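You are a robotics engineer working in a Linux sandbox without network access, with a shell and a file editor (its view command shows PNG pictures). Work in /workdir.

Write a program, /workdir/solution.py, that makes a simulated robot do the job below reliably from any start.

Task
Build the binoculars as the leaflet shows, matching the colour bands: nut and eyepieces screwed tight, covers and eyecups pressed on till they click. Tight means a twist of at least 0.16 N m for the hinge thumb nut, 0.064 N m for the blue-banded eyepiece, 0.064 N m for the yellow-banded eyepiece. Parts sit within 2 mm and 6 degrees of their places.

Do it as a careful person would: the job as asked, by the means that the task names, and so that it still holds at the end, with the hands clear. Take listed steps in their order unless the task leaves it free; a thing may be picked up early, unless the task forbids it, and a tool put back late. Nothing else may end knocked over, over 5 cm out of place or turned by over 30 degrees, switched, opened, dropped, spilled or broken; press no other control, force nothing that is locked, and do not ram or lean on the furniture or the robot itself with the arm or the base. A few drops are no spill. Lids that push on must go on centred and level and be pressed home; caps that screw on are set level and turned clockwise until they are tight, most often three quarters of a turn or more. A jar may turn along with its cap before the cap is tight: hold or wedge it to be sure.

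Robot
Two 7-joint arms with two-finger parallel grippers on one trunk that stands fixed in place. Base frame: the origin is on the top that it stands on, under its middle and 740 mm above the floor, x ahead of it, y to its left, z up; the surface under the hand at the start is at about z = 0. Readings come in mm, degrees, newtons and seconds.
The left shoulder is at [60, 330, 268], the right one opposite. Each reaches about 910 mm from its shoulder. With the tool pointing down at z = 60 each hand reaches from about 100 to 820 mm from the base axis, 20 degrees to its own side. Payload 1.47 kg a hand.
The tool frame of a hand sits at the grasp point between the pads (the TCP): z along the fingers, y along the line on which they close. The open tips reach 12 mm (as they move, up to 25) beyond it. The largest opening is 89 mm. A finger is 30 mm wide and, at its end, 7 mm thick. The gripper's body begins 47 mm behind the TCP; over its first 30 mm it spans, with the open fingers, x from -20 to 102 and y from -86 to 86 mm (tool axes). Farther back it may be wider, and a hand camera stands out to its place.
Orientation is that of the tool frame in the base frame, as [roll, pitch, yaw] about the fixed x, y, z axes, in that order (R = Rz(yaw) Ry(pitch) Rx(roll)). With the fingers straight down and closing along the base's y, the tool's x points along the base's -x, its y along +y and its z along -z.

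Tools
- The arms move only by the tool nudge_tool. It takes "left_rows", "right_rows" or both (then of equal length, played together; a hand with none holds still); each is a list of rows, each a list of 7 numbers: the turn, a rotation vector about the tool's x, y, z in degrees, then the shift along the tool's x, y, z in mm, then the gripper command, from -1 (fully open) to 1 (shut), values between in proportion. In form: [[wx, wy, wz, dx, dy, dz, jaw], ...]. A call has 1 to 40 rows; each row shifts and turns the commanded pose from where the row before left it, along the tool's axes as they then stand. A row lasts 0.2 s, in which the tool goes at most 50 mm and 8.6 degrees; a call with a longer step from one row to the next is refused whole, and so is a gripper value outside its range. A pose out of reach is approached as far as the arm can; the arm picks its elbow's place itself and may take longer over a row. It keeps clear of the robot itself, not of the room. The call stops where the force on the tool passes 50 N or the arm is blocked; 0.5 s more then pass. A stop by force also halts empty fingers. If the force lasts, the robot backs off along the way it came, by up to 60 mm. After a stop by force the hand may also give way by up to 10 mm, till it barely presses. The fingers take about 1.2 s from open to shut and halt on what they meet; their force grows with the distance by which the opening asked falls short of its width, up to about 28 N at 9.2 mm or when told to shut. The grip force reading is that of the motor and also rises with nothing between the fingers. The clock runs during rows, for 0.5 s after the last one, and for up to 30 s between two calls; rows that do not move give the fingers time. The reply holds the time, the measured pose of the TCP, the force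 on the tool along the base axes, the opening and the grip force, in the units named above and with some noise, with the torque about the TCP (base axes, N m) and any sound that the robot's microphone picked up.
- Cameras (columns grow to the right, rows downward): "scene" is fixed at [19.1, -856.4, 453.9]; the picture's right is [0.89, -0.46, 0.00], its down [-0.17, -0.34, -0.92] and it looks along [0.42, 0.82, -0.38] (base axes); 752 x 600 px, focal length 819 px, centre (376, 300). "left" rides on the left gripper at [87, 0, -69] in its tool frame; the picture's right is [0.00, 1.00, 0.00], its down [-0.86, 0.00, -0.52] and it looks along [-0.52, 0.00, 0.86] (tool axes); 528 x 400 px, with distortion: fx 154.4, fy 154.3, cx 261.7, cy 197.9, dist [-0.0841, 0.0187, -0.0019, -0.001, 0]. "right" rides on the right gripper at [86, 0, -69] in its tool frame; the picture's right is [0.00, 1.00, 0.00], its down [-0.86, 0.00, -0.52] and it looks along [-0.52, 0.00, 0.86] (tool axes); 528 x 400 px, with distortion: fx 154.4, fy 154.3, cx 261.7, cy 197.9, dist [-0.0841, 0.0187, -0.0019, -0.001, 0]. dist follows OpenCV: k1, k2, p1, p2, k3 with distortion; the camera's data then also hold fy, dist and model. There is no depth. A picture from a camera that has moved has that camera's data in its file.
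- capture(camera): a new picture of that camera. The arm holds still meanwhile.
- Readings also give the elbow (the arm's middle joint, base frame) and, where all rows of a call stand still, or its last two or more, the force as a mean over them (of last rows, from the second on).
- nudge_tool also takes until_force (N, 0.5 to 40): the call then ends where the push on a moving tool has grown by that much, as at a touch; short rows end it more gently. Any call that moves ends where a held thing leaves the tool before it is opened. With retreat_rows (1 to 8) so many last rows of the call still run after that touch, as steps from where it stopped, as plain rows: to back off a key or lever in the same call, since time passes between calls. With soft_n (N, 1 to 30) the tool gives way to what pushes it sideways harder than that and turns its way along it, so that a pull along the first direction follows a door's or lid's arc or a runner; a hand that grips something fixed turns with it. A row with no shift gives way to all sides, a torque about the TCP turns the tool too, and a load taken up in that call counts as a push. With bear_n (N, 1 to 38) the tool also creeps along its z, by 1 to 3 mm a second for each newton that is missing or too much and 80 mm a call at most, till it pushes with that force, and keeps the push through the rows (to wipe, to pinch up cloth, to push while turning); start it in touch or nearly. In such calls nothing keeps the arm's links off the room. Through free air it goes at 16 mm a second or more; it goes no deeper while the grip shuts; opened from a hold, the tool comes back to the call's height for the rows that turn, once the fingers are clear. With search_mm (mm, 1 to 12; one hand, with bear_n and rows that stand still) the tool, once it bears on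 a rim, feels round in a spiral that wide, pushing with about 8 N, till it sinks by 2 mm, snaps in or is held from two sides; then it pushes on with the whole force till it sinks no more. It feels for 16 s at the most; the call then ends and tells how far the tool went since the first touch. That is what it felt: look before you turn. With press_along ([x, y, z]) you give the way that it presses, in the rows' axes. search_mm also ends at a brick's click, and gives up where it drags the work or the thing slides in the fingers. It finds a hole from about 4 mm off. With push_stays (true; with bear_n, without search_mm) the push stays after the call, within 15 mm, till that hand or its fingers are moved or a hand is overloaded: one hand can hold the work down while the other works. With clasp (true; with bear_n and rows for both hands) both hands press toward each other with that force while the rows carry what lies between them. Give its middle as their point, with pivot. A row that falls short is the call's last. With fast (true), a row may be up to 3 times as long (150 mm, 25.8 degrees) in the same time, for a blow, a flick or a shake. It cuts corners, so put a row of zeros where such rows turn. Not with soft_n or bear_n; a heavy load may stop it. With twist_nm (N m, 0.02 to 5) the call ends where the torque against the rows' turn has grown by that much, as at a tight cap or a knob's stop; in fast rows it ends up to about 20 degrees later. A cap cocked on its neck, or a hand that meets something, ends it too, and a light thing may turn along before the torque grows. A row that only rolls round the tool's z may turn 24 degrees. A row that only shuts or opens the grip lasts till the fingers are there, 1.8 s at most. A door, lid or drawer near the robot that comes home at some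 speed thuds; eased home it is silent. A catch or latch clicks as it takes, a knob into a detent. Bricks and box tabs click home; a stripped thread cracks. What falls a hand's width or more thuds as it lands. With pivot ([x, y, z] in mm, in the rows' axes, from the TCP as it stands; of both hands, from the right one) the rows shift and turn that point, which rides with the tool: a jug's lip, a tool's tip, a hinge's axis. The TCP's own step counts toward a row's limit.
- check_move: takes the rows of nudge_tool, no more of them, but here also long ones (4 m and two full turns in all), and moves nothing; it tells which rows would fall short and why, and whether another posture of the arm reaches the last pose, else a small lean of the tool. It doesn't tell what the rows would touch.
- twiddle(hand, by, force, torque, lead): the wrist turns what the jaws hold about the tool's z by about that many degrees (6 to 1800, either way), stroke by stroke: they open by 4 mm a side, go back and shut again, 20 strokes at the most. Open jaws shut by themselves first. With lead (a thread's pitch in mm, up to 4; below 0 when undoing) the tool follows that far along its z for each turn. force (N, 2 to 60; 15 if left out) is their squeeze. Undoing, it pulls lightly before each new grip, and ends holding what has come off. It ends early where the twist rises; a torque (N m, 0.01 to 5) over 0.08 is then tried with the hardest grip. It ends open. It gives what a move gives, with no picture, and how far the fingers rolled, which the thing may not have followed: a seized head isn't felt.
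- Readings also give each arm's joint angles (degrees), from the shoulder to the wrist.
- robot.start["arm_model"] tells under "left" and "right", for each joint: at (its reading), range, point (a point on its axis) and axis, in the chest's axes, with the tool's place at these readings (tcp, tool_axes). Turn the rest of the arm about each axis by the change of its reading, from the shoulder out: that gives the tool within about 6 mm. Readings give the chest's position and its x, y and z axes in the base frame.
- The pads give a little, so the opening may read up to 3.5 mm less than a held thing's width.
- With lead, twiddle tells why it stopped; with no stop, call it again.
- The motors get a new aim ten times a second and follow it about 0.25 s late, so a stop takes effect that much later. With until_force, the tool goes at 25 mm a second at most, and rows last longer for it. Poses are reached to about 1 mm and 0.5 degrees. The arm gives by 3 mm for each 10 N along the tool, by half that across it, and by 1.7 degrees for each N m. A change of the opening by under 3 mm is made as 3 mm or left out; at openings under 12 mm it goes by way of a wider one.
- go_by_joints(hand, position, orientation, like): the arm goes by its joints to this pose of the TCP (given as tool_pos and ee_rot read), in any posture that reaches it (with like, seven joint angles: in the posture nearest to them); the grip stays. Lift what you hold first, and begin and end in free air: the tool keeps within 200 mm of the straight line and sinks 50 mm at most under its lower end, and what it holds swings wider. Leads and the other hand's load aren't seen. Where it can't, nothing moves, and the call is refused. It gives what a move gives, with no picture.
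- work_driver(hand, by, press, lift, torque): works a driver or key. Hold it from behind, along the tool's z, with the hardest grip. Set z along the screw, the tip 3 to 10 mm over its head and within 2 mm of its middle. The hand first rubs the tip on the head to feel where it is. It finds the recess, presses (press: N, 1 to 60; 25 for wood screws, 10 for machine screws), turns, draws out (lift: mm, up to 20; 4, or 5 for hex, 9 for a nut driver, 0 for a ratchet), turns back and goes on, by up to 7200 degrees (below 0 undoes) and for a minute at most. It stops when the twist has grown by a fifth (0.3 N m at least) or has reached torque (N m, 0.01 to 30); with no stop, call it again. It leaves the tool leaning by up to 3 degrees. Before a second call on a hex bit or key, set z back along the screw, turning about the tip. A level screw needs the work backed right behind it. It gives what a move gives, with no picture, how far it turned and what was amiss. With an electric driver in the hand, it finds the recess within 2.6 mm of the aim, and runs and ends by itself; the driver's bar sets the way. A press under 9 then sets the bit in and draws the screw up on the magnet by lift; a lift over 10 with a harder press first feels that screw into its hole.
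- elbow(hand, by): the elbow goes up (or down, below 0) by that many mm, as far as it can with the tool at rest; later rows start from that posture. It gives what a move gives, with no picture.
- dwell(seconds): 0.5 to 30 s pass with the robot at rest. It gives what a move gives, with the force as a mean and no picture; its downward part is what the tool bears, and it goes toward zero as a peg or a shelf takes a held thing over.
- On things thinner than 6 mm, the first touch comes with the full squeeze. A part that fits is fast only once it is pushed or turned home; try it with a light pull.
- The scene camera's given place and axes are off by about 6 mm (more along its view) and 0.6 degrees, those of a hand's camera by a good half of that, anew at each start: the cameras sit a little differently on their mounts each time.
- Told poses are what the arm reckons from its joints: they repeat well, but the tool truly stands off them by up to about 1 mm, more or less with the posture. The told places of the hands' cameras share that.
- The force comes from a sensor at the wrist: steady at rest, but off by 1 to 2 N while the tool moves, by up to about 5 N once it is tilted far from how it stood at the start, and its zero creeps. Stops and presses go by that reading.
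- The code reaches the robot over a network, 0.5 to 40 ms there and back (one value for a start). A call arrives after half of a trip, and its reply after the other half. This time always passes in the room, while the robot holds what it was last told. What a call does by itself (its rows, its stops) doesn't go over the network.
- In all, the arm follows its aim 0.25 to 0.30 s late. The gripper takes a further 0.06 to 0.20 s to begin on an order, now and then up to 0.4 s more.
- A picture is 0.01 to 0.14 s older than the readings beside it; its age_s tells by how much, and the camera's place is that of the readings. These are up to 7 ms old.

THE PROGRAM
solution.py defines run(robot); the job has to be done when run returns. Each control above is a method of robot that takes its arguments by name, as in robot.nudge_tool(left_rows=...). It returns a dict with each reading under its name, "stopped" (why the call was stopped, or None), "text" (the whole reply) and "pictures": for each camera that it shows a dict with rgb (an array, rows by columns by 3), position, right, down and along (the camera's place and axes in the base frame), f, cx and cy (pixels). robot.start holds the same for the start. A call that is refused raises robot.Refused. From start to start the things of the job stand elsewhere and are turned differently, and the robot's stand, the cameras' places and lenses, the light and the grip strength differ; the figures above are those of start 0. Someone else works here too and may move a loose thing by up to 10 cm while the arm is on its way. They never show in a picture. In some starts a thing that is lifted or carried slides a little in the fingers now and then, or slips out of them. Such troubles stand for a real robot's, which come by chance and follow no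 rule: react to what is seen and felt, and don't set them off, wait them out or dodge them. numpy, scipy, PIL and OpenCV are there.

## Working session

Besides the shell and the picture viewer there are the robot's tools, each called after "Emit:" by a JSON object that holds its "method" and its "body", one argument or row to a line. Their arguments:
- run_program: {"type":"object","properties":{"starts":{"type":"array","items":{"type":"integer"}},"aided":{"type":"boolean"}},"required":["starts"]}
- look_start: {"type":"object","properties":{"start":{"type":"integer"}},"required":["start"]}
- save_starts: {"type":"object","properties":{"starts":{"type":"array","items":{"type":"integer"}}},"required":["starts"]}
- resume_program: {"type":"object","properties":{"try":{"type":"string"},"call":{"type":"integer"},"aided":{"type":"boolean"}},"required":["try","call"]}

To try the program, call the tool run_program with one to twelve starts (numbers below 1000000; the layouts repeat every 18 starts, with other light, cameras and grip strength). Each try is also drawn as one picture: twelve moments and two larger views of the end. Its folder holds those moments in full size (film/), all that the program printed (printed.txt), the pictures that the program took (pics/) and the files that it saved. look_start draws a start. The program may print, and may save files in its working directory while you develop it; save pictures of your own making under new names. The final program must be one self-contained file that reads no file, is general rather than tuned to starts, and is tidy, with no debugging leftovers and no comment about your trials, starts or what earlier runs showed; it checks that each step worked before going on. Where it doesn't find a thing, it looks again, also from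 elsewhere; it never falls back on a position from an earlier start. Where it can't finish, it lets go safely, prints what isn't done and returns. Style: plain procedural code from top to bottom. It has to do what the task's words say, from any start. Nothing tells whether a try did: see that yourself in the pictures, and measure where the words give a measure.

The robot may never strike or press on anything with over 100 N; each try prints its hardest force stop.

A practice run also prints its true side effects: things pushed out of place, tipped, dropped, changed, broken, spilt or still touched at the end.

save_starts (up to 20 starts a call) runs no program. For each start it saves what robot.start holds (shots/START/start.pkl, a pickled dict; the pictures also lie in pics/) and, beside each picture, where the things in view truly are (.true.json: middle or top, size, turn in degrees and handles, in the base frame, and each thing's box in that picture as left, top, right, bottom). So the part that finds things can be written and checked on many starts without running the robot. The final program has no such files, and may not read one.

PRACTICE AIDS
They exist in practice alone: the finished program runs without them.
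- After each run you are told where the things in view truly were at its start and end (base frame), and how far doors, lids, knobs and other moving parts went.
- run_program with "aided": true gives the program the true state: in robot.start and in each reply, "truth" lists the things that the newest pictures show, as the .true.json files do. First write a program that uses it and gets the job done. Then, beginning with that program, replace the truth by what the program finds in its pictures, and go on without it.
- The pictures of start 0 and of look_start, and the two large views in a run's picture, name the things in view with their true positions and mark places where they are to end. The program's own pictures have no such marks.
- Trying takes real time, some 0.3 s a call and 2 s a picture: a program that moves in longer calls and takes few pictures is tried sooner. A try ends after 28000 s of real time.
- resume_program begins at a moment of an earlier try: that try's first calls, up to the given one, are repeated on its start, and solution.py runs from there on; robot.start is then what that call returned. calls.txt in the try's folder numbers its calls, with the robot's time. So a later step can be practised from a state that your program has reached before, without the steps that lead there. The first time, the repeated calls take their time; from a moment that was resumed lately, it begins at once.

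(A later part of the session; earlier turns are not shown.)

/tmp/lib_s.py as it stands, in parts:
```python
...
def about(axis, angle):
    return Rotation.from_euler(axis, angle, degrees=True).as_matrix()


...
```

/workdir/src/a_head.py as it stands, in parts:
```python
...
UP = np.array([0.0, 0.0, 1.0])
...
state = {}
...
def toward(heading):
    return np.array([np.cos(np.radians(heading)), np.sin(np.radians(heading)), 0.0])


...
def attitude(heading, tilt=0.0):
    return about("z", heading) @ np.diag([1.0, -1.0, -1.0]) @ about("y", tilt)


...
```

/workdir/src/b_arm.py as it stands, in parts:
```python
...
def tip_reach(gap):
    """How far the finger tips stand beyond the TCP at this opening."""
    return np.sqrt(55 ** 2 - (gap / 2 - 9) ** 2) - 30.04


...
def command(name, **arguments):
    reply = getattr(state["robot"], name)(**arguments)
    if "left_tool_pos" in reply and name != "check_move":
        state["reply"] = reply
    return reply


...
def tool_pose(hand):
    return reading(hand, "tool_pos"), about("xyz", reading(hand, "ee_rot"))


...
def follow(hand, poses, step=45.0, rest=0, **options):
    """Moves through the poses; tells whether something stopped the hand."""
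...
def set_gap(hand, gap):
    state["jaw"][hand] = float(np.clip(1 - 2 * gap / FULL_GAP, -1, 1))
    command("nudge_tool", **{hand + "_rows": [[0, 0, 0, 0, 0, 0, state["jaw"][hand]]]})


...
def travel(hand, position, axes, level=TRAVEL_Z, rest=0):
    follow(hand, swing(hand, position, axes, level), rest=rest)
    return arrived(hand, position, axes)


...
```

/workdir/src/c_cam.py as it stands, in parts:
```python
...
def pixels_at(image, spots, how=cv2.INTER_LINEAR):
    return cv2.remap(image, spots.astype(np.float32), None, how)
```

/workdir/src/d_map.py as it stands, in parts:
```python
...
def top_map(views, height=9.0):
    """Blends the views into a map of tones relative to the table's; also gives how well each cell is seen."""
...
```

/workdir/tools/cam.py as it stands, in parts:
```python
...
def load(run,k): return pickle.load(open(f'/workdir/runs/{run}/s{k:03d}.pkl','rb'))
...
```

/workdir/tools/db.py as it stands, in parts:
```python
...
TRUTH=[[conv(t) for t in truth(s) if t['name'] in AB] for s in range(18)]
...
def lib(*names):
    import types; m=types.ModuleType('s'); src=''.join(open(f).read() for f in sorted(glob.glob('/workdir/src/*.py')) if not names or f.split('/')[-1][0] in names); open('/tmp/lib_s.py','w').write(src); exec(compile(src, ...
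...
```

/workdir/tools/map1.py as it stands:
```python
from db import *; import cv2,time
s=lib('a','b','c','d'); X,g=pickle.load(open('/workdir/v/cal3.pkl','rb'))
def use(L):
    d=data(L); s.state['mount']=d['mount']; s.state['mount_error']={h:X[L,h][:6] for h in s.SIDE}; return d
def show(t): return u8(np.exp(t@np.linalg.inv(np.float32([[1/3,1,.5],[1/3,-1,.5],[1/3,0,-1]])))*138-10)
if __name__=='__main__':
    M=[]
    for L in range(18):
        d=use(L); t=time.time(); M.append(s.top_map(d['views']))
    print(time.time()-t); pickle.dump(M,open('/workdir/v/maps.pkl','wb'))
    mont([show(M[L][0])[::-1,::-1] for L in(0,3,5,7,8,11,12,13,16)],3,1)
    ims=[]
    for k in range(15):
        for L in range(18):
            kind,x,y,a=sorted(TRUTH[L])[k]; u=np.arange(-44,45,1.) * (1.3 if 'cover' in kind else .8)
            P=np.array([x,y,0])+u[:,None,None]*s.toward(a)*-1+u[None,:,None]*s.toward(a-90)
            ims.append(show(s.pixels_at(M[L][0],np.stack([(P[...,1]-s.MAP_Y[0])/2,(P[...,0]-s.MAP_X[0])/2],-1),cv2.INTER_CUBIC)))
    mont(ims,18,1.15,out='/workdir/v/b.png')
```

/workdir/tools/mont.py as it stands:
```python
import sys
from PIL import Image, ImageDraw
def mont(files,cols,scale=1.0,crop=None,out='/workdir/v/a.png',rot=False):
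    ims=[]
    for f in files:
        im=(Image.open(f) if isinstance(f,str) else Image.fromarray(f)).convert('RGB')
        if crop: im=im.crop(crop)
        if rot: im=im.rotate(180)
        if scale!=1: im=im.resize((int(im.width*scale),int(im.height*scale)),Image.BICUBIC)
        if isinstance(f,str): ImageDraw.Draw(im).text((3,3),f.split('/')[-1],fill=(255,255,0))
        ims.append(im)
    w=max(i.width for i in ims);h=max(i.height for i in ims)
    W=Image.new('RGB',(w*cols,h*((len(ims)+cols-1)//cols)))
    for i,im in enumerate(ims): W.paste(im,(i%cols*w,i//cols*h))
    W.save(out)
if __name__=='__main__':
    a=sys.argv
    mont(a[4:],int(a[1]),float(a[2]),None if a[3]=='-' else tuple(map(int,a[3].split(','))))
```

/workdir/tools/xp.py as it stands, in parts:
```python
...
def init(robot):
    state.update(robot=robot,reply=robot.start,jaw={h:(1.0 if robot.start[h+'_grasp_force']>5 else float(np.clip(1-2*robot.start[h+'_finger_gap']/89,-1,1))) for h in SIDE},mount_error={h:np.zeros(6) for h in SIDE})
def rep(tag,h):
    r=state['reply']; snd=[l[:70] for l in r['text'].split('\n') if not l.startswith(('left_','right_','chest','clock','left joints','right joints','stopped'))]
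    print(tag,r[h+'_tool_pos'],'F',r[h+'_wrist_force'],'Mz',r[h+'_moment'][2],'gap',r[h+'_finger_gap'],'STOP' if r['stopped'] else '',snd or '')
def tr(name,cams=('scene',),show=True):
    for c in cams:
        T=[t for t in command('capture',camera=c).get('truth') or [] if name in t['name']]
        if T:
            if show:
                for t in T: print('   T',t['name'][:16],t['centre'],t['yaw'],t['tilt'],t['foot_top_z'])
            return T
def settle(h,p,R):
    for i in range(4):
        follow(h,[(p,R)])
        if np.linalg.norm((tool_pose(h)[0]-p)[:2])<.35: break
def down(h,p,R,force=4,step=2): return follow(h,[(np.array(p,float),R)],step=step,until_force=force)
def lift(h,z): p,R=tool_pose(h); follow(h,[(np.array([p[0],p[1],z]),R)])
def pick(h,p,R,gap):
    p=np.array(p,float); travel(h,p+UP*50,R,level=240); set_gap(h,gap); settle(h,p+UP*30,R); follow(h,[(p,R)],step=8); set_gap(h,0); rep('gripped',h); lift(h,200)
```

```bash
cd /workdir
cat > e1.py <<'EOF'
def run(robot):
    init(robot); h='left'; N=np.array([317-11.,.75+36,0])
    t=tr('blue-banded eyepiece',('scene','left'))[0]; c=np.array([*t['centre'][:2],0.])
    pick(h,c+UP*27,attitude(t['yaw']),42); c=np.array([430,380,0.]); R=attitude(90); travel(h,c+UP*50,R,level=200); down(h,c+UP*20,R,3,1); set_gap(h,42); lift(h,200)
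    t=tr('blue-banded eyepiece',('left','scene'))[0]; hd=t['yaw']+180; c=np.array([*t['centre'][:2],0.])
    pick(h,c+toward(hd)*10+UP*31,attitude(hd,-30),42)
    R=attitude(5,60); p=np.array([515,375.,0]); print(travel(h,p+UP*50,R,level=200)); down(h,p+UP*20,R,3,1); rep('set',h); tr('blue-banded eye',('left','scene')); set_gap(h,45); q,_=tool_pose(h); follow(h,[(q-R[:,2]*30+UP*20,R)]); lift(h,200)
    R=attitude(0); travel(h,p+UP*200-toward(0)*60,R,level=200); t=tr('blue-banded eyepiece',('left','scene'))[0]; c=np.array([*t['centre'][:2],0.])
    if t['tilt']>5: return
    pick(h,c+UP*(22+24.8),attitude(90),42); travel(h,N+UP*190,attitude(90),level=240); R=attitude(90); settle(h,N+UP*185,R); tr('blue'); down(h,N+UP*140,R,4,1); rep('in',h); tr('blue')
    for k in range(4):
        r=command('twiddle',hand=h,by=360,torque=.09,lead=1.0); rep('tw',h); print(r['stopped']); tr('blue-banded eye')
        if abs(r.get('fingers rolled',360))<300: break
EOF
cat src/a_head.py src/b_arm.py src/c_cam.py tools/xp.py e1.py > solution.py; tail -1 runs/023_start1/calls.txt
```

```text
357 506.2 s nudge_tool
```

Emit:
{"method": "resume_program", "body": {
  "try": "runs/023_start1",
  "call": 357,
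  "aided": true
}}

```text
start 1: the program ran to its end; ended at 565 s after 29 calls; force stops 0; side effects: none; picture: runs/024_start1/film.png
truly, at the start (base frame, mm): hinge collar middle [411.0, 106.0, 7.0], turned -173.0 degrees; red hinge ring middle [243.0, -137.0, 5.0], turned -106.0 degrees; mounted prism middle [230.0, 337.0, 10.0], turned 45.0 degrees; bare prism middle [339.0, 224.0, 10.0], turned 158.0 degrees; dioptre ring middle [451.0, 231.0, 5.0], turned 139.0 degrees; mounted prism middle [169.0, 34.0, 10.0], turned -142.0 degrees; bare prism middle [488.0, -193.0, 10.0], turned -122.0 degrees; dioptre ring middle [182.0, -310.0, 5.0], turned 130.0 degrees; hinge thumb nut middle [297.0, -174.0, 7.0], turned 153.0 degrees; blue-banded prism cover middle [449.0, 393.0, 29.0], turned 72.0 degrees; blue-banded eyepiece middle [232.0, 123.0, 12.0], turned 79.0 degrees; rubber eyecup middle [405.0, -119.0, 9.0], turned -32.0 degrees; yellow-banded prism cover middle [365.0, -356.0, 29.0], turned 43.0 degrees; yellow-banded eyepiece middle [174.0, -132.0, 12.0], turned -62.0 degrees; rubber eyecup middle [397.0, -37.0, 9.0], turned 160.0 degrees; binocular body middle [316.0, 0.0, 57.0], turned -90.0 degrees
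truly, at the end (base frame, mm): hinge collar middle [316.0, 1.0, 79.0], turned -176.0 degrees; red hinge ring middle [316.0, 0.0, 91.0], turned -109.0 degrees; mounted prism middle [315.0, -35.0, 73.0], turned 0.0 degrees; dioptre ring middle [451.0, 231.0, 5.0], turned 139.0 degrees; bare prism middle [325.0, -46.0, 93.0], turned -90.0 degrees; dioptre ring middle [182.0, -310.0, 5.0], turned 130.0 degrees; hinge thumb nut middle [316.0, 0.0, 103.0], turned 150.0 degrees; blue-banded prism cover middle [317.0, 46.0, 94.0], turned -90.0 degrees; blue-banded eyepiece middle [533.0, 376.0, 12.0], turned -175.0 degrees; rubber eyecup middle [405.0, -119.0, 9.0], turned -32.0 degrees; yellow-banded prism cover middle [539.0, -380.0, 36.0], turned -180.0 degrees; yellow-banded eyepiece middle [174.0, -132.0, 12.0], turned -62.0 degrees; rubber eyecup middle [397.0, -37.0, 9.0], turned 160.0 degrees; rework bin middle [673.0, -432.0, 38.0], turned -93.0 degrees; sealed swab pack middle [665.0, 400.0, 25.0], turned -82.0 degrees; binocular leaflet middle [601.0, 58.0, 133.0], turned -90.0 degrees
   T blue-banded eyep [232.0, 123.0, 12.0] 79.0 90 [0.0, 24.0]
gripped [231.5, 122.8, 27.3] F [0.6, 0.1, 0.6] Mz 0.02 gap 23.9  
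   T blue-banded eyep [432.0, 380.0, 12.0] 0.0 90 [-1.0, 25.0]
gripped [422.2, 381.1, 31.2] F [1.0, 0.2, 0.5] Mz 0.02 gap 35.9  
True
set [515.3, 374.8, 25.4] F [0.8, 0.2, 1.2] Mz -0.01 gap 35.9 STOP 
   T blue-banded eyep [534.0, 376.0, 15.0] -175.0 90 [2.0, 29.0]
   T blue-banded eyep [533.0, 376.0, 12.0] -175.0 90 [-2.0, 26.0]
```

```bash
cd /workdir; sed -i 's/R=attitude(90); travel(h,c+UP\*50/R=attitude(135); travel(h,c+UP*50/; s/hd=t\[.yaw.\]+180;/hd=-45;/' e1.py; cat src/a_head.py src/b_arm.py src/c_cam.py tools/xp.py e1.py > solution.py
```

```text
(no output)
```

Emit:
{"method": "resume_program", "body": {
  "try": "runs/023_start1",
  "call": 357,
  "aided": true
}}

```text
start 1: the program ran to its end; ended at 627 s after 51 calls; force stops 0; side effects: none; picture: runs/025_start1/film.png
truly, at the start (base frame, mm): hinge collar middle [411.0, 106.0, 7.0], turned -173.0 degrees; red hinge ring middle [243.0, -137.0, 5.0], turned -106.0 degrees; mounted prism middle [230.0, 337.0, 10.0], turned 45.0 degrees; bare prism middle [339.0, 224.0, 10.0], turned 158.0 degrees; dioptre ring middle [451.0, 231.0, 5.0], turned 139.0 degrees; mounted prism middle [169.0, 34.0, 10.0], turned -142.0 degrees; bare prism middle [488.0, -193.0, 10.0], turned -122.0 degrees; dioptre ring middle [182.0, -310.0, 5.0], turned 130.0 degrees; hinge thumb nut middle [297.0, -174.0, 7.0], turned 153.0 degrees; blue-banded prism cover middle [449.0, 393.0, 29.0], turned 72.0 degrees; blue-banded eyepiece middle [232.0, 123.0, 12.0], turned 79.0 degrees; rubber eyecup middle [405.0, -119.0, 9.0], turned -32.0 degrees; yellow-banded prism cover middle [365.0, -356.0, 29.0], turned 43.0 degrees; yellow-banded eyepiece middle [174.0, -132.0, 12.0], turned -62.0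 degrees; rubber eyecup middle [397.0, -37.0, 9.0], turned 160.0 degrees; binocular body middle [316.0, 0.0, 57.0], turned -90.0 degrees
truly, at the end (base frame, mm): hinge collar middle [316.0, 1.0, 79.0], turned -175.0 degrees; red hinge ring middle [316.0, 1.0, 91.0], turned -108.0 degrees; mounted prism middle [316.0, -35.0, 73.0], turned 0.0 degrees; dioptre ring middle [451.0, 231.0, 5.0], turned 139.0 degrees; bare prism middle [326.0, -45.0, 93.0], turned -90.0 degrees; dioptre ring middle [182.0, -310.0, 5.0], turned 130.0 degrees; hinge thumb nut middle [316.0, 1.0, 103.0], turned 151.0 degrees; blue-banded prism cover middle [316.0, 47.0, 94.0], turned -90.0 degrees; blue-banded eyepiece middle [305.0, 37.0, 128.0], turned 21.0 degrees; rubber eyecup middle [405.0, -119.0, 9.0], turned -32.0 degrees; yellow-banded prism cover middle [539.0, -380.0, 36.0], turned -180.0 degrees; yellow-banded eyepiece middle [174.0, -132.0, 12.0], turned -62.0 degrees; rubber eyecup middle [397.0, -37.0, 9.0], turned 160.0 degrees; binocular body middle [316.0, 1.0, 57.0], turned -90.0 degrees; rework bin middle [673.0, -432.0, 38.0], turned -93.0 degrees; binocular leaflet middle [601.0, 58.0, 133.0], turned -90.0 degrees
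   T blue-banded eyep [232.0, 123.0, 12.0] 79.0 90 [0.0, 24.0]
gripped [231.7, 123.2, 26.7] F [0.5, 0.1, 0.3] Mz 0.01 gap 23.6  
   T blue-banded eyep [429.0, 379.0, 12.0] -135.0 90 [-1.0, 25.0]
gripped [435.7, 372.1, 30.7] F [0.2, 0.3, 1.1] Mz 0.07 gap 23.9  
True
set [515.7, 375.3, 28.4] F [0.9, 0.2, 0.9] Mz 0.0 gap 23.6 STOP 
   T blue-banded eyep [536.0, 377.0, 18.0] -165.0 1 [0.0, 37.0]
   T blue-banded eyep [536.0, 377.0, 18.0] -165.0 0 [0.0, 36.0]
gripped [535.7, 377.2, 46.4] F [0.4, 0.0, 0.7] Mz 0.02 gap 23.9  
   T blue-banded pris [317.0, 46.0, 94.0] -90.0 0 [58.0, 129.0]
   T blue-banded eyep [306.0, 37.0, 155.0] -168.0 0 [137.0, 173.0]
in [305.8, 36.6, 171.2] F [0.3, -0.7, 0.5] Mz 0.0 gap 23.6 STOP 
   T blue-banded pris [317.0, 46.0, 94.0] -90.0 0 [58.0, 129.0]
   T blue-banded eyep [305.0, 36.0, 141.0] -168.0 0 [123.0, 159.0]
tw [305.4, 37.3, 166.1] F [0.8, 0.2, 0.1] Mz 0.02 gap 35.5  ['fingers rolled: 360.0', 'strokes: 3']
None
   T blue-banded eyep [305.0, 37.0, 132.0] -168.0 0 [114.0, 150.0]
tw [305.9, 36.8, 163.5] F [0.5, 0.1, 0.1] Mz 0.02 gap 35.5 STOP ['fingers rolled: 163.0', 'strokes: 4']
the twist at the wrist rose to the torque asked for
   T blue-banded eyep [305.0, 37.0, 128.0] 21.0 0 [110.0, 146.0]
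```

```bash
cd /workdir
cat > e1.py <<'EOF'
def look(h,c):
    for hd,dz in((0,105),(120,105)):
        R=attitude(hd); travel(h,np.array([c[0],c[1],0])+UP*(dz-69)-toward(hd)*60+UP*25,R,level=200 if hd==0 else 100,rest=2); command('capture',camera=h)
def run(robot):
    init(robot); h='left'; N=np.array([317-11.,.75+36,0]); lift(h,230); set_gap(h,89)
    c=np.array([451,231,0.]); R=attitude(180-20); 
    for dz in(0,): travel(h,c+UP*70-toward(160)*0,R,level=230,rest=2); command('capture',camera=h)
    t=tr('dioptre',('left',))[0]; c=np.array([*t['centre'][:2],0.])
    pick(h,c+UP*(1.5+tip_reach(34)),R,52); R=attitude(90); travel(h,N+UP*190,R,level=240); settle(h,N+UP*180,R); tr('dioptre',('left',)); down(h,N+UP*140,R,3,1); rep('in',h); tr('dioptre',('left',))
    for f in(5,10,15):
        command('nudge_tool',left_rows=[[0,0,0,0,0,0,1]]*6,bear_n=f); rep('bear%d'%f,h)
    follow(h,[(tool_pose(h)[0]+UP*4,R)]); set_gap(h,50); lift(h,240); tr('dioptre',('left',))
    c=np.array([405,-119,0.]); R=attitude(-90); travel(h,c+UP*80,R,level=240,rest=2); T=tr('eyecup',('left',)); t=min(T,key=lambda t:t['centre'][1]); c=np.array([*t['centre'][:2],0.])
    pick(h,c+UP*(4+tip_reach(34)),R,52);  travel(h,N+UP*200,R,level=240); settle(h,N+UP*185,R); tr('eyecup',('left',)); down(h,N+UP*140,R,3,1); rep('in',h); tr('eyecup',('left',))
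    for f in(6,10,15,20,25,30):
        command('nudge_tool',left_rows=[[0,0,0,0,0,0,1]]*6,bear_n=f); rep('bear%d'%f,h)
        if 'snap' in state['reply']['text']: break
    follow(h,[(tool_pose(h)[0]+UP*4,R)]); set_gap(h,50); lift(h,240); tr('eyecup',('left',))
EOF
cat src/a_head.py src/b_arm.py src/c_cam.py tools/xp.py e1.py > solution.py; tail -1 runs/025_start1/calls.txt
```

```text
408 627.2 s capture
```

Emit:
{"method": "resume_program", "body": {
  "try": "runs/025_start1",
  "call": 408,
  "aided": true
}}

```text
start 1: the program ran to its end; ended at 704 s after 57 calls; force stops 0; side effects: none; picture: runs/026_start1/film.png
truly, at the start (base frame, mm): hinge collar middle [411.0, 106.0, 7.0], turned -173.0 degrees; red hinge ring middle [243.0, -137.0, 5.0], turned -106.0 degrees; mounted prism middle [230.0, 337.0, 10.0], turned 45.0 degrees; bare prism middle [339.0, 224.0, 10.0], turned 158.0 degrees; dioptre ring middle [451.0, 231.0, 5.0], turned 139.0 degrees; mounted prism middle [169.0, 34.0, 10.0], turned -142.0 degrees; bare prism middle [488.0, -193.0, 10.0], turned -122.0 degrees; dioptre ring middle [182.0, -310.0, 5.0], turned 130.0 degrees; hinge thumb nut middle [297.0, -174.0, 7.0], turned 153.0 degrees; blue-banded prism cover middle [449.0, 393.0, 29.0], turned 72.0 degrees; blue-banded eyepiece middle [232.0, 123.0, 12.0], turned 79.0 degrees; rubber eyecup middle [405.0, -119.0, 9.0], turned -32.0 degrees; yellow-banded prism cover middle [365.0, -356.0, 29.0], turned 43.0 degrees; yellow-banded eyepiece middle [174.0, -132.0, 12.0], turned -62.0 degrees; rubber eyecup middle [397.0, -37.0, 9.0], turned 160.0 degrees; binocular body middle [316.0, 0.0, 57.0], turned -90.0 degrees
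truly, at the end (base frame, mm): hinge collar middle [317.0, 0.0, 79.0], turned -175.0 degrees; red hinge ring middle [317.0, 0.0, 91.0], turned -108.0 degrees; mounted prism middle [316.0, -36.0, 73.0], turned 0.0 degrees; dioptre ring middle [306.0, 36.0, 134.0], turned 78.0 degrees; bare prism middle [326.0, -46.0, 93.0], turned -90.0 degrees; dioptre ring middle [182.0, -310.0, 5.0], turned 130.0 degrees; hinge thumb nut middle [317.0, 0.0, 103.0], turned 151.0 degrees; blue-banded prism cover middle [317.0, 46.0, 94.0], turned -90.0 degrees; blue-banded eyepiece middle [306.0, 36.0, 127.0], turned 22.0 degrees; rubber eyecup middle [306.0, 36.0, 149.0], turned -39.0 degrees; yellow-banded prism cover middle [539.0, -380.0, 36.0], turned -180.0 degrees; yellow-banded eyepiece middle [174.0, -132.0, 12.0], turned -62.0 degrees; rubber eyecup middle [397.0, -37.0, 9.0], turned 160.0 degrees; binocular body middle [317.0, 0.0, 57.0], turned -90.0 degrees; rework bin middle [673.0, -432.0, 38.0], turned -93.0 degrees; binocular leaflet middle [601.0, 58.0, 133.0], turned -90.0 degrees
   T dioptre ring [451.0, 231.0, 5.0] 139.0 0 [0.0, 9.0]
   T dioptre ring [182.0, -310.0, 5.0] 130.0 0 [0.0, 9.0]
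gripped [450.8, 231.6, 26.2] F [0.7, -0.1, 0.0] Mz 0.03 gap 34.0  
   T dioptre ring [306.0, 36.0, 160.0] 76.0 1 [155.0, 164.0]
   T dioptre ring [182.0, -310.0, 5.0] 130.0 0 [0.0, 9.0]
in [305.4, 36.5, 169.6] F [0.8, 0.5, 0.3] Mz 0.03 gap 33.6 STOP 
   T dioptre ring [305.0, 36.0, 149.0] 76.0 1 [144.0, 154.0]
   T dioptre ring [182.0, -310.0, 5.0] 130.0 0 [0.0, 9.0]
bear5 [305.7, 36.9, 168.8] F [-0.5, 2.0, 4.4] Mz 0.04 gap 33.6  
bear10 [306.0, 36.5, 166.2] F [-2.2, 3.4, 8.9] Mz 0.03 gap 33.6  
bear15 [306.5, 35.6, 163.7] F [-3.7, 3.3, 14.8] Mz 0.03 gap 33.2  ['heard: pop']
   T dioptre ring [306.0, 35.0, 144.0] 78.0 14 [135.0, 154.0]
   T dioptre ring [182.0, -310.0, 5.0] 130.0 0 [0.0, 9.0]
   T rubber eyecup [405.0, -119.0, 9.0] -32.0 0 [0.0, 18.0]
   T rubber eyecup [397.0, -37.0, 9.0] 160.0 0 [0.0, 18.0]
gripped [404.5, -119.4, 29.5] F [0.9, -0.2, 1.2] Mz 0.03 gap 22.8  
   T rubber eyecup [306.0, 37.0, 165.0] -38.0 0 [156.0, 174.0]
   T rubber eyecup [397.0, -37.0, 9.0] 160.0 0 [0.0, 18.0]
in [305.8, 36.2, 170.6] F [1.0, -0.6, 0.7] Mz 0.02 gap 34.4 STOP 
   T rubber eyecup [305.0, 36.0, 150.0] -38.0 0 [141.0, 159.0]
   T rubber eyecup [397.0, -37.0, 9.0] 160.0 0 [0.0, 18.0]
bear6 [306.4, 35.7, 170.3] F [-0.2, 1.4, 8.0] Mz 0.02 gap 34.4  
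bear10 [306.5, 35.7, 170.3] F [-1.4, 1.1, 9.7] Mz 0.02 gap 34.4  
bear15 [306.5, 35.7, 170.2] F [-1.8, 1.5, 13.1] Mz 0.02 gap 34.4  
bear20 [306.6, 35.5, 169.9] F [-3.7, 4.0, 19.2] Mz 0.03 gap 34.4  
bear25 [306.5, 34.6, 168.9] F [-6.0, 4.2, 23.3] Mz 0.06 gap 34.4  ['heard: snap, pop']
   T rubber eyecup [306.0, 36.0, 149.0] -39.0 0 [140.0, 158.0]
   T rubber eyecup [397.0, -37.0, 9.0] 160.0 0 [0.0, 18.0]
```

```bash
cd /workdir; ls runs/026_start1/pics | grep png | tr '\n' ' '; python3 - <<'EOF'
import sys,glob; sys.path.insert(0,'tools')
from mont import mont
import numpy as np
from PIL import Image
f=sorted(glob.glob('runs/026_start1/pics/*left.png'))
ims=[np.array(Image.open(x).convert('RGB').crop((194,90,334,250)).resize((420,480),Image.LANCZOS)) for x in f[1:]]
ims=[np.clip((i/255.)**.65*255,0,255).astype(np.uint8) for i in ims]
mont(ims,4,.9)
EOF
```

```text
464_scene.png 468_left.png 469_left.png 484_left.png 486_left.png 494_left.png 496_left.png 511_left.png 513_left.png 523_left.png 
```

View /workdir/v/a.png

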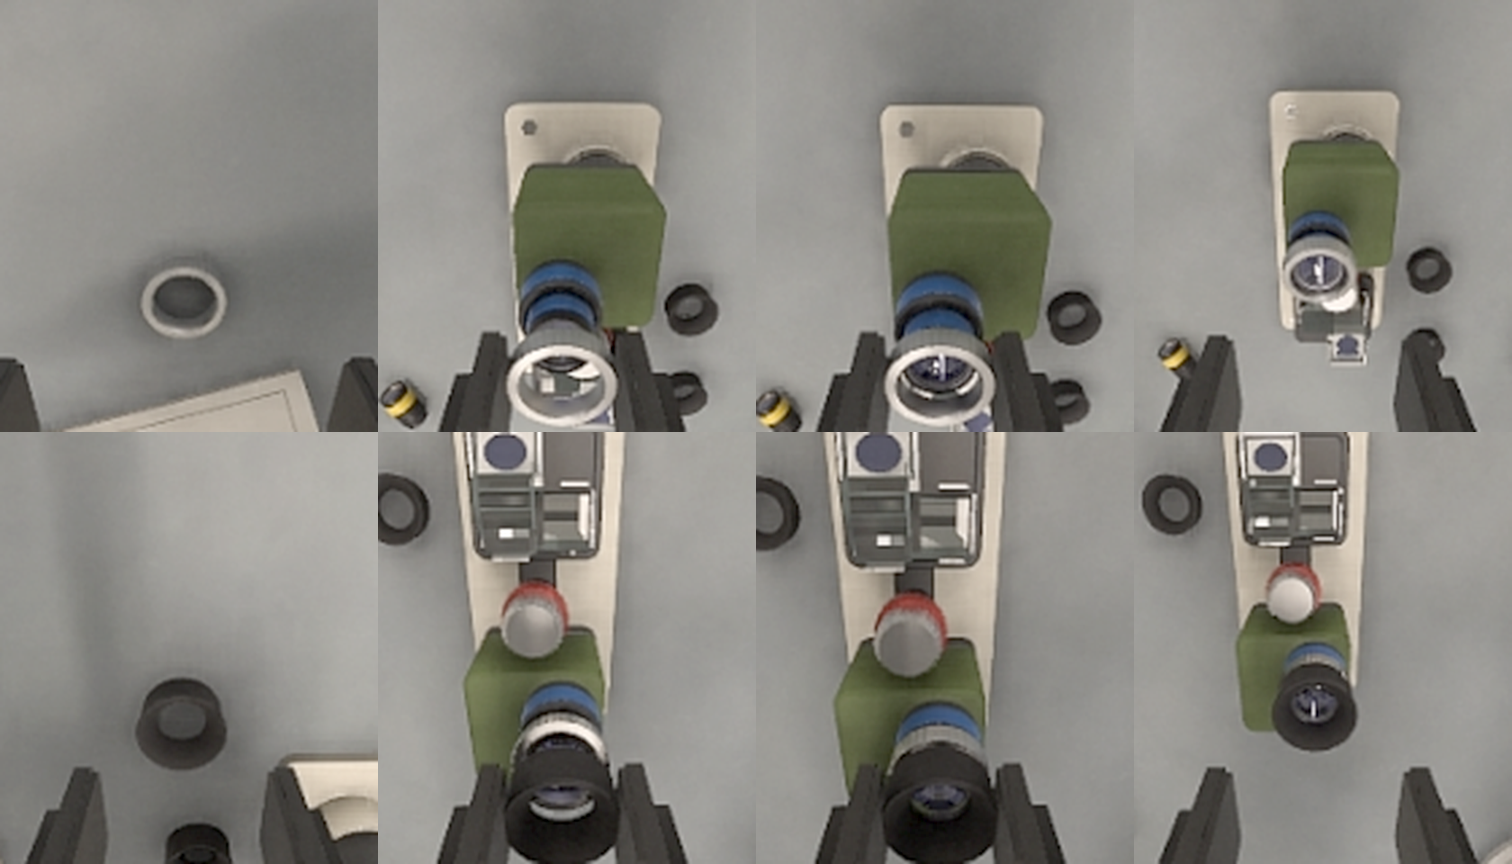

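```bash
cd /workdir; cat > e1.py <<'EOF'
def T(): 
    for t in command('capture',camera='scene')['truth']:
        if any(w in t['name'] for w in('body','blue','eyecup','dioptre')) and t['centre'][2]>40: print('  ',t['name'][:15],t['centre'],t['tilt'],t['foot_top_z'],end=';')
    print()
def run(robot):
    init(robot); h='left'; N=np.array([306.3,36,0]); R=attitude(-90)
    follow(h,[(N+UP*200,R)]); settle(h,N+UP*170,R); T(); set_gap(h,0); rep('grip',h); command('dwell',seconds=2); rep('grip',h)
    for dz in(2,4,6,8): follow(h,[(N+UP*(170+dz),R)],step=1,rest=3); rep('pulled',h); T()
    follow(h,[(N+UP*170,R)],step=1); rep('back',h); set_gap(h,50); lift(h,220); T()
    c=np.array([317,46.,0]); set_gap(h,76); follow(h,[(c+UP*170,R)]); follow(h,[(c+UP*125,R)],step=5,until_force=5); set_gap(h,0); rep('grip',h); z=tool_pose(h)[0][2]
    for dz in(2,4): follow(h,[(c+UP*(z+dz),R)],step=1,rest=3); rep('pulled',h); T()
    follow(h,[(c+UP*z,R)],step=1); rep('back',h); set_gap(h,76); lift(h,220); T()
EOF
cat src/a_head.py src/b_arm.py src/c_cam.py tools/xp.py e1.py > solution.py; tail -1 runs/026_start1/calls.txt
```

```text
465 704.3 s capture
```

Emit:
{"method": "resume_program", "body": {
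  "try": "runs/026_start1",
  "call": 465,
  "aided": true
}}

```text
start 1: the program ran to its end; ended at 737 s after 32 calls; force stops 0; side effects: none; picture: runs/027_start1/film.png
truly, at the start (base frame, mm): hinge collar middle [411.0, 106.0, 7.0], turned -173.0 degrees; red hinge ring middle [243.0, -137.0, 5.0], turned -106.0 degrees; mounted prism middle [230.0, 337.0, 10.0], turned 45.0 degrees; bare prism middle [339.0, 224.0, 10.0], turned 158.0 degrees; dioptre ring middle [451.0, 231.0, 5.0], turned 139.0 degrees; mounted prism middle [169.0, 34.0, 10.0], turned -142.0 degrees; bare prism middle [488.0, -193.0, 10.0], turned -122.0 degrees; dioptre ring middle [182.0, -310.0, 5.0], turned 130.0 degrees; hinge thumb nut middle [297.0, -174.0, 7.0], turned 153.0 degrees; blue-banded prism cover middle [449.0, 393.0, 29.0], turned 72.0 degrees; blue-banded eyepiece middle [232.0, 123.0, 12.0], turned 79.0 degrees; rubber eyecup middle [405.0, -119.0, 9.0], turned -32.0 degrees; yellow-banded prism cover middle [365.0, -356.0, 29.0], turned 43.0 degrees; yellow-banded eyepiece middle [174.0, -132.0, 12.0], turned -62.0 degrees; rubber eyecup middle [397.0, -37.0, 9.0], turned 160.0 degrees; binocular body middle [316.0, 0.0, 57.0], turned -90.0 degrees
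truly, at the end (base frame, mm): hinge collar middle [317.0, 0.0, 79.0], turned -175.0 degrees; red hinge ring middle [317.0, 0.0, 91.0], turned -108.0 degrees; mounted prism middle [316.0, -36.0, 73.0], turned 0.0 degrees; dioptre ring middle [306.0, 36.0, 134.0], turned 76.0 degrees; bare prism middle [326.0, -46.0, 93.0], turned -90.0 degrees; dioptre ring middle [182.0, -310.0, 5.0], turned 130.0 degrees; hinge thumb nut middle [317.0, 0.0, 103.0], turned 151.0 degrees; blue-banded prism cover middle [317.0, 46.0, 94.0], turned -90.0 degrees; blue-banded eyepiece middle [306.0, 36.0, 127.0], turned 22.0 degrees; rubber eyecup middle [306.0, 36.0, 149.0], turned -33.0 degrees; yellow-banded prism cover middle [539.0, -380.0, 36.0], turned -180.0 degrees; yellow-banded eyepiece middle [174.0, -132.0, 12.0], turned -62.0 degrees; rubber eyecup middle [397.0, -37.0, 9.0], turned 160.0 degrees; binocular body middle [317.0, 0.0, 57.0], turned -90.0 degrees; rework bin middle [673.0, -432.0, 38.0], turned -93.0 degrees; binocular leaflet middle [601.0, 58.0, 133.0], turned -90.0 degrees
cular body [317.0, -1.0, 57.0] 0 [8.0, 106.0];
pulled [306.2, 35.9, 174.0] F [0.5, -0.8, -4.6] Mz 0.02 gap 34.8  
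   dioptre ring [306.0, 36.0, 138.0] 1 [133.0, 142.0];   blue-banded pri [317.0, 46.0, 98.0] 1 [62.0, 134.0];   blue-banded eye [306.0, 36.0, 132.0] 1 [113.0, 150.0];   rubber eyecup [306.0, 35.0, 153.0] 1 [143.0, 162.0];   binocular body [316.0, 0.0, 60.0] 1 [10.0, 110.0];
pulled [305.9, 35.9, 175.5] F [0.5, -0.6, -5.1] Mz 0.02 gap 34.8  
   dioptre ring [306.0, 36.0, 139.0] 1 [134.0, 144.0];   blue-banded pri [317.0, 46.0, 99.0] 1 [63.0, 135.0];   blue-banded eye [306.0, 36.0, 133.0] 1 [115.0, 151.0];   rubber eyecup [306.0, 35.0, 154.0] 1 [145.0, 163.0];   binocular body [316.0, 0.0, 61.0] 1 [12.0, 111.0];
pulled [305.9, 35.8, 178.4] F [-0.1, -0.1, -5.1] Mz 0.04 gap 34.8  
   dioptre ring [306.0, 35.0, 142.0] 1 [137.0, 147.0];   blue-banded pri [317.0, 46.0, 102.0] 1 [66.0, 138.0];   blue-banded eye [306.0, 35.0, 136.0] 1 [118.0, 154.0];   rubber eyecup [306.0, 35.0, 157.0] 1 [148.0, 166.0];   binocular body [316.0, 0.0, 64.0] 1 [15.0, 114.0];
back [306.5, 35.8, 171.4] F [-0.6, 0.4, -3.2] Mz 0.05 gap 34.8  
   dioptre ring [306.0, 37.0, 134.0] 0 [129.0, 138.0];   blue-banded pri [316.0, 46.0, 94.0] 0 [58.0, 129.0];   blue-banded eye [305.0, 36.0, 127.0] 0 [109.0, 145.0];   rubber eyecup [305.0, 36.0, 149.0] 0 [140.0, 158.0];   binocular body [316.0, 0.0, 57.0] 0 [8.0, 105.0];
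grip [316.6, 46.3, 125.1] F [0.6, 0.3, 0.4] Mz 0.03 gap 59.3  
pulled [317.2, 46.4, 125.7] F [0.3, 0.2, -4.3] Mz 0.01 gap 59.3  
   dioptre ring [306.0, 36.0, 134.0] 0 [129.0, 139.0];   blue-banded pri [317.0, 46.0, 94.0] 0 [58.0, 130.0];   blue-banded eye [306.0, 36.0, 128.0] 0 [110.0, 146.0];   rubber eyecup [306.0, 36.0, 149.0] 0 [140.0, 158.0];   binocular body [317.0, 0.0, 57.0] 0 [8.0, 106.0];
pulled [316.7, 46.4, 128.1] F [-1.6, 0.4, -5.3] Mz -0.17 gap 59.3  
   dioptre ring [306.0, 36.0, 136.0] 0 [132.0, 141.0];   blue-banded pri [316.0, 46.0, 97.0] 0 [61.0, 132.0];   blue-banded eye [305.0, 36.0, 130.0] 0 [112.0, 148.0];   rubber eyecup [305.0, 36.0, 152.0] 0 [142.0, 161.0];   binocular body [317.0, 0.0, 59.0] 0 [11.0, 108.0];
back [316.8, 45.9, 126.9] F [-2.2, 2.0, -3.5] Mz -0.25 gap 59.3  
   dioptre ring [306.0, 36.0, 134.0] 0 [129.0, 138.0];   blue-banded pri [317.0, 46.0, 94.0] 0 [58.0, 129.0];   blue-banded eye [306.0, 36.0, 127.0] 0 [109.0, 145.0];   rubber eyecup [306.0, 36.0, 149.0] 0 [140.0, 158.0];   binocular body [317.0, 0.0, 57.0] 0 [8.0, 105.0];
```

```bash
cd /workdir
cat > src/e_find.py <<'EOF'


# ---------------------------------------------------------------- finding the parts on the map

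BLACK, OLIVE, BLUE, YELLOW = (-1.1, 0, 0), (-0.42, -0.1, 0.4), (-0.3, -0.25, -0.45), (-0.15, 0.18, 0.85)
# Patches as they show on the map, later ones over earlier ones: a tone and a radius or (x0, x1, y0, y1).
LOOKS = {
    "collar": [((-0.22, 0.22, 0.8), 9.5), ((-0.95, 0.24, 0.8), 4.5)],
    "red ring": [((-0.22, 0.87, 0.51), 14), ((-0.9, 0.7, 0.4), 4.5)],
    "nut": [((0.48, 0, 0), 11)],
    "mounted prism": [((-0.58, 0.03, 0.05), (-23, 23, -13, 13))],
    "bare prism": [((-0.3, 0, 0), (-18, 18, -13, 13))],
    "blue cover": [(OLIVE, (-40, 30, -35, 35)), ((-0.45, -0.15, -0.1), (24, 38, -2, 26))],
    "yellow cover": [(OLIVE, (-40, 27, -35, 35)), ((-0.45, 0.1, 0.6), (24, 38, -4, 26))],
    "blue eyepiece": [(BLACK, (-19, 19, -12, 12)), (BLUE, (2, 12, -12, 12))],
    "yellow eyepiece": [(BLACK, (-19, 19, -12, 12)), (YELLOW, (2, 12, -12, 12))],
    "dioptre ring": [((0.4, 0, 0), 17), ((-0.35, 0, 0), 12)],
    "eyecup": [((-1.25, 0, 0), 18.5), ((-0.57, 0, 0), 9)],
}


def template(kind, heading):
    """The part's tones on map cells about its middle, and the cells on which to compare them."""
    half = int(max(np.max(np.abs(shape)) for _, shape in LOOKS[kind]) * 0.75) + 7
    cells = np.stack(np.meshgrid(*[np.arange(-half, half + 1) * MAP_STEP] * 2, indexing="ij"), -1)
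    x, y = np.moveaxis(cells @ about("z", heading)[:2, :2], -1, 0)
    paint, away = np.zeros((*x.shape, 3)), np.inf
    for tone, shape in LOOKS[kind]:
        if np.isscalar(shape):
            outside = np.hypot(x, y) - shape
        else:
            outside = np.max([shape[0] - x, x - shape[1], shape[2] - y, y - shape[3]], axis=0)
        paint += (tone - paint) / (1 + np.exp(outside / (1.0 if np.isscalar(shape) else 1.8)))[..., None]
        away = np.minimum(away, outside)
    paint[..., 0] -= 0.17 * np.exp(-np.maximum(away, 0) / 7) * (away > 0)
    return np.float32(paint), np.float32(away < 9)


def matches(tone, usable, kind):
    """The best places for a kind of part: (fit, x, y, heading), where a fit of 1 is perfect and 0 is bare table."""
    stress = np.float32([1.0, 1.8, 1.5])
    tone = tone * stress * usable[..., None]
    round_part = np.isscalar(LOOKS[kind][0][1])
    headings = [0] if round_part else range(0, 180 if "prism" in kind else 360, 12)
    fits = []
    for heading in headings:
        paint, window = template(kind, heading)
        paint = paint * stress * window[..., None]
        shared = sum(cv2.filter2D(tone[..., k], -1, paint[..., k]) for k in range(3))
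        present, expected = cv2.filter2D((tone ** 2).sum(-1), -1, window), (paint ** 2).sum()
        fits.append(2 * shared / (present + expected))
    best, turn = np.max(fits, axis=0), np.argmax(fits, axis=0)
    peaks = np.argwhere((best == cv2.dilate(best, np.ones((11, 11)))) & (best > 0.4))
    return [(best[i, j], MAP_X[i], MAP_Y[j], headings[turn[i, j]]) for i, j in peaks]
EOF
cat > tools/det1.py <<'EOF'
from map1 import *
s=lib('a','b','c','d','e'); M=pickle.load(open('/workdir/v/maps.pkl','rb')); A={}
for L in range(18):
    for kind,x,y,a in TRUTH[L]:
        if L==5 and kind=='blue eyepiece': continue
        u=np.arange(-30,31)*2.; P=np.array([x,y,0])+u[:,None,None]*s.toward(a)+u[None,:,None]*s.toward(a+90)
        A.setdefault(kind,[]).append(s.pixels_at(M[L][0],np.stack([(P[...,1]-s.MAP_Y[0])/2,(P[...,0]-s.MAP_X[0])/2],-1),cv2.INTER_CUBIC))
ims=[show(np.median(A[k],0)) for k in s.LOOKS]
for k in s.LOOKS:
    p,w=s.template(k,0); n=len(p)//2; q=np.zeros((121,121,3),np.float32); q[60-n:61+n,60-n:61+n]=p*w[...,None]; ims.append(show(q[30:91,30:91]))
mont(ims,11,2.2)
EOF
cd tools; python3 det1.py
```

```text
(no output)
```

View /workdir/v/a.png

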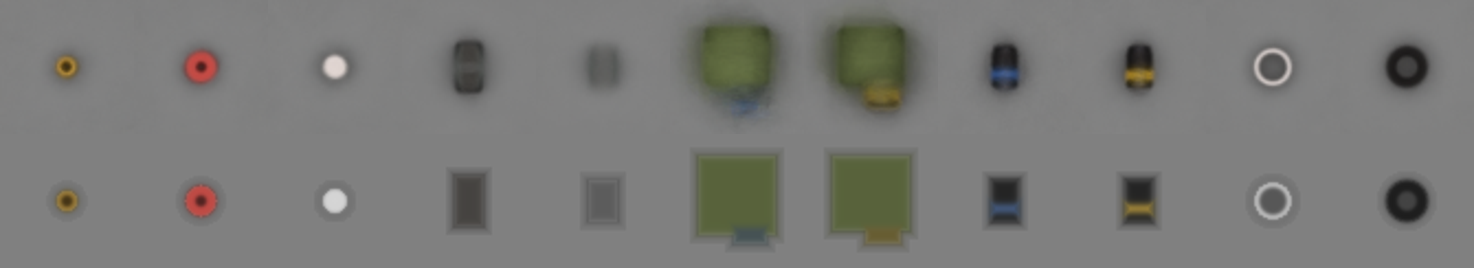

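```bash
cd /workdir/tools; cat > det2.py <<'EOF'
from map1 import *
A={};H={}
for L in range(18):
    d=use(L); H[L]=s.top_map(d['views'],46)
    for kind,x,y,a in TRUTH[L]:
        if 'cover' not in kind: continue
        u=np.arange(-30,31)*2.; P=np.array([x,y,0])+u[:,None,None]*s.toward(a)+u[None,:,None]*s.toward(a+90)
        A.setdefault(kind,[]).append(s.pixels_at(H[L][0],np.stack([(P[...,1]-s.MAP_Y[0])/2,(P[...,0]-s.MAP_X[0])/2],-1),cv2.INTER_CUBIC))
pickle.dump(H,open('/workdir/v/maps46.pkl','wb'))
ims=[]
for k,v in A.items():
    m=np.median(v,0); ims+=[show(m)]+[show(x) for x in v[:11]]
    print(k); print(m[8:54:2,36].T); print(m[26,8:54:2,0]); print(m[45,24:48:2].T)
mont(ims,12,2)
EOF
python3 det2.py
```

```text
blue cover
[[-0.29 -0.42 -0.59 -0.4  -0.3  -0.28 -0.27 -0.26 -0.23 -0.25 -0.26 -0.26 -0.28 -0.3  -0.34 -0.36 -0.35 -0.04 -0.04 -0.13 -0.45 -0.24 -0.12]
 [-0.01 -0.04 -0.09 -0.1  -0.09 -0.1  -0.09 -0.09 -0.09 -0.09 -0.1  -0.1  -0.1  -0.1  -0.1  -0.08 -0.03 -0.22 -0.25 -0.15 -0.01  0.    0.  ]
 [ 0.06  0.18  0.35  0.4   0.4   0.4   0.39  0.39  0.39  0.4   0.4   0.41  0.41  0.41  0.4   0.22 -0.08 -0.44 -0.49 -0.38 -0.06 -0.   -0.  ]]
[-0.1  -0.16 -0.25 -0.28 -0.42 -0.32 -0.29 -0.27 -0.27 -0.27 -0.27 -0.27 -0.25 -0.26 -0.25 -0.24 -0.27 -0.34 -0.45 -0.42 -0.4  -0.3  -0.22]
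[[-0.18 -0.21 -0.26 -0.33 -0.23 -0.09 -0.05 -0.1  -0.21 -0.27 -0.26 -0.18]
 [-0.01 -0.02 -0.13 -0.33 -0.29 -0.29 -0.2  -0.31 -0.34 -0.35 -0.12 -0.01]
 [ 0.   -0.01 -0.28 -0.58 -0.54 -0.56 -0.44 -0.56 -0.6  -0.6  -0.25 -0.04]]
yellow cover
[[-0.22 -0.39 -0.57 -0.41 -0.36 -0.32 -0.3  -0.28 -0.28 -0.28 -0.29 -0.3  -0.32 -0.34 -0.42 -0.64 -0.51 -0.19 -0.14 -0.26 -0.19 -0.29 -0.28]
 [-0.02 -0.04 -0.08 -0.1  -0.1  -0.09 -0.09 -0.09 -0.09 -0.09 -0.09 -0.09 -0.1  -0.1  -0.1  -0.06  0.11  0.19  0.19  0.14  0.06  0.02  0.01]
 [ 0.06  0.13  0.33  0.41  0.4   0.4   0.39  0.39  0.39  0.38  0.39  0.39  0.4   0.41  0.43  0.4   0.51  0.79  0.84  0.56  0.21  0.01  0.  ]]
[-0.21 -0.32 -0.4  -0.51 -0.58 -0.41 -0.32 -0.29 -0.29 -0.29 -0.29 -0.29 -0.28 -0.27 -0.28 -0.29 -0.31 -0.39 -0.55 -0.51 -0.41 -0.34 -0.24]
[[-0.4  -0.33 -0.31 -0.33 -0.34 -0.28 -0.2  -0.18 -0.13 -0.18 -0.21 -0.22]
 [ 0.    0.01  0.05  0.1   0.16  0.18  0.17  0.17  0.15  0.11  0.09  0.06]
 [ 0.15  0.23  0.28  0.41  0.64  0.75  0.76  0.7   0.65  0.56  0.42  0.22]]
```

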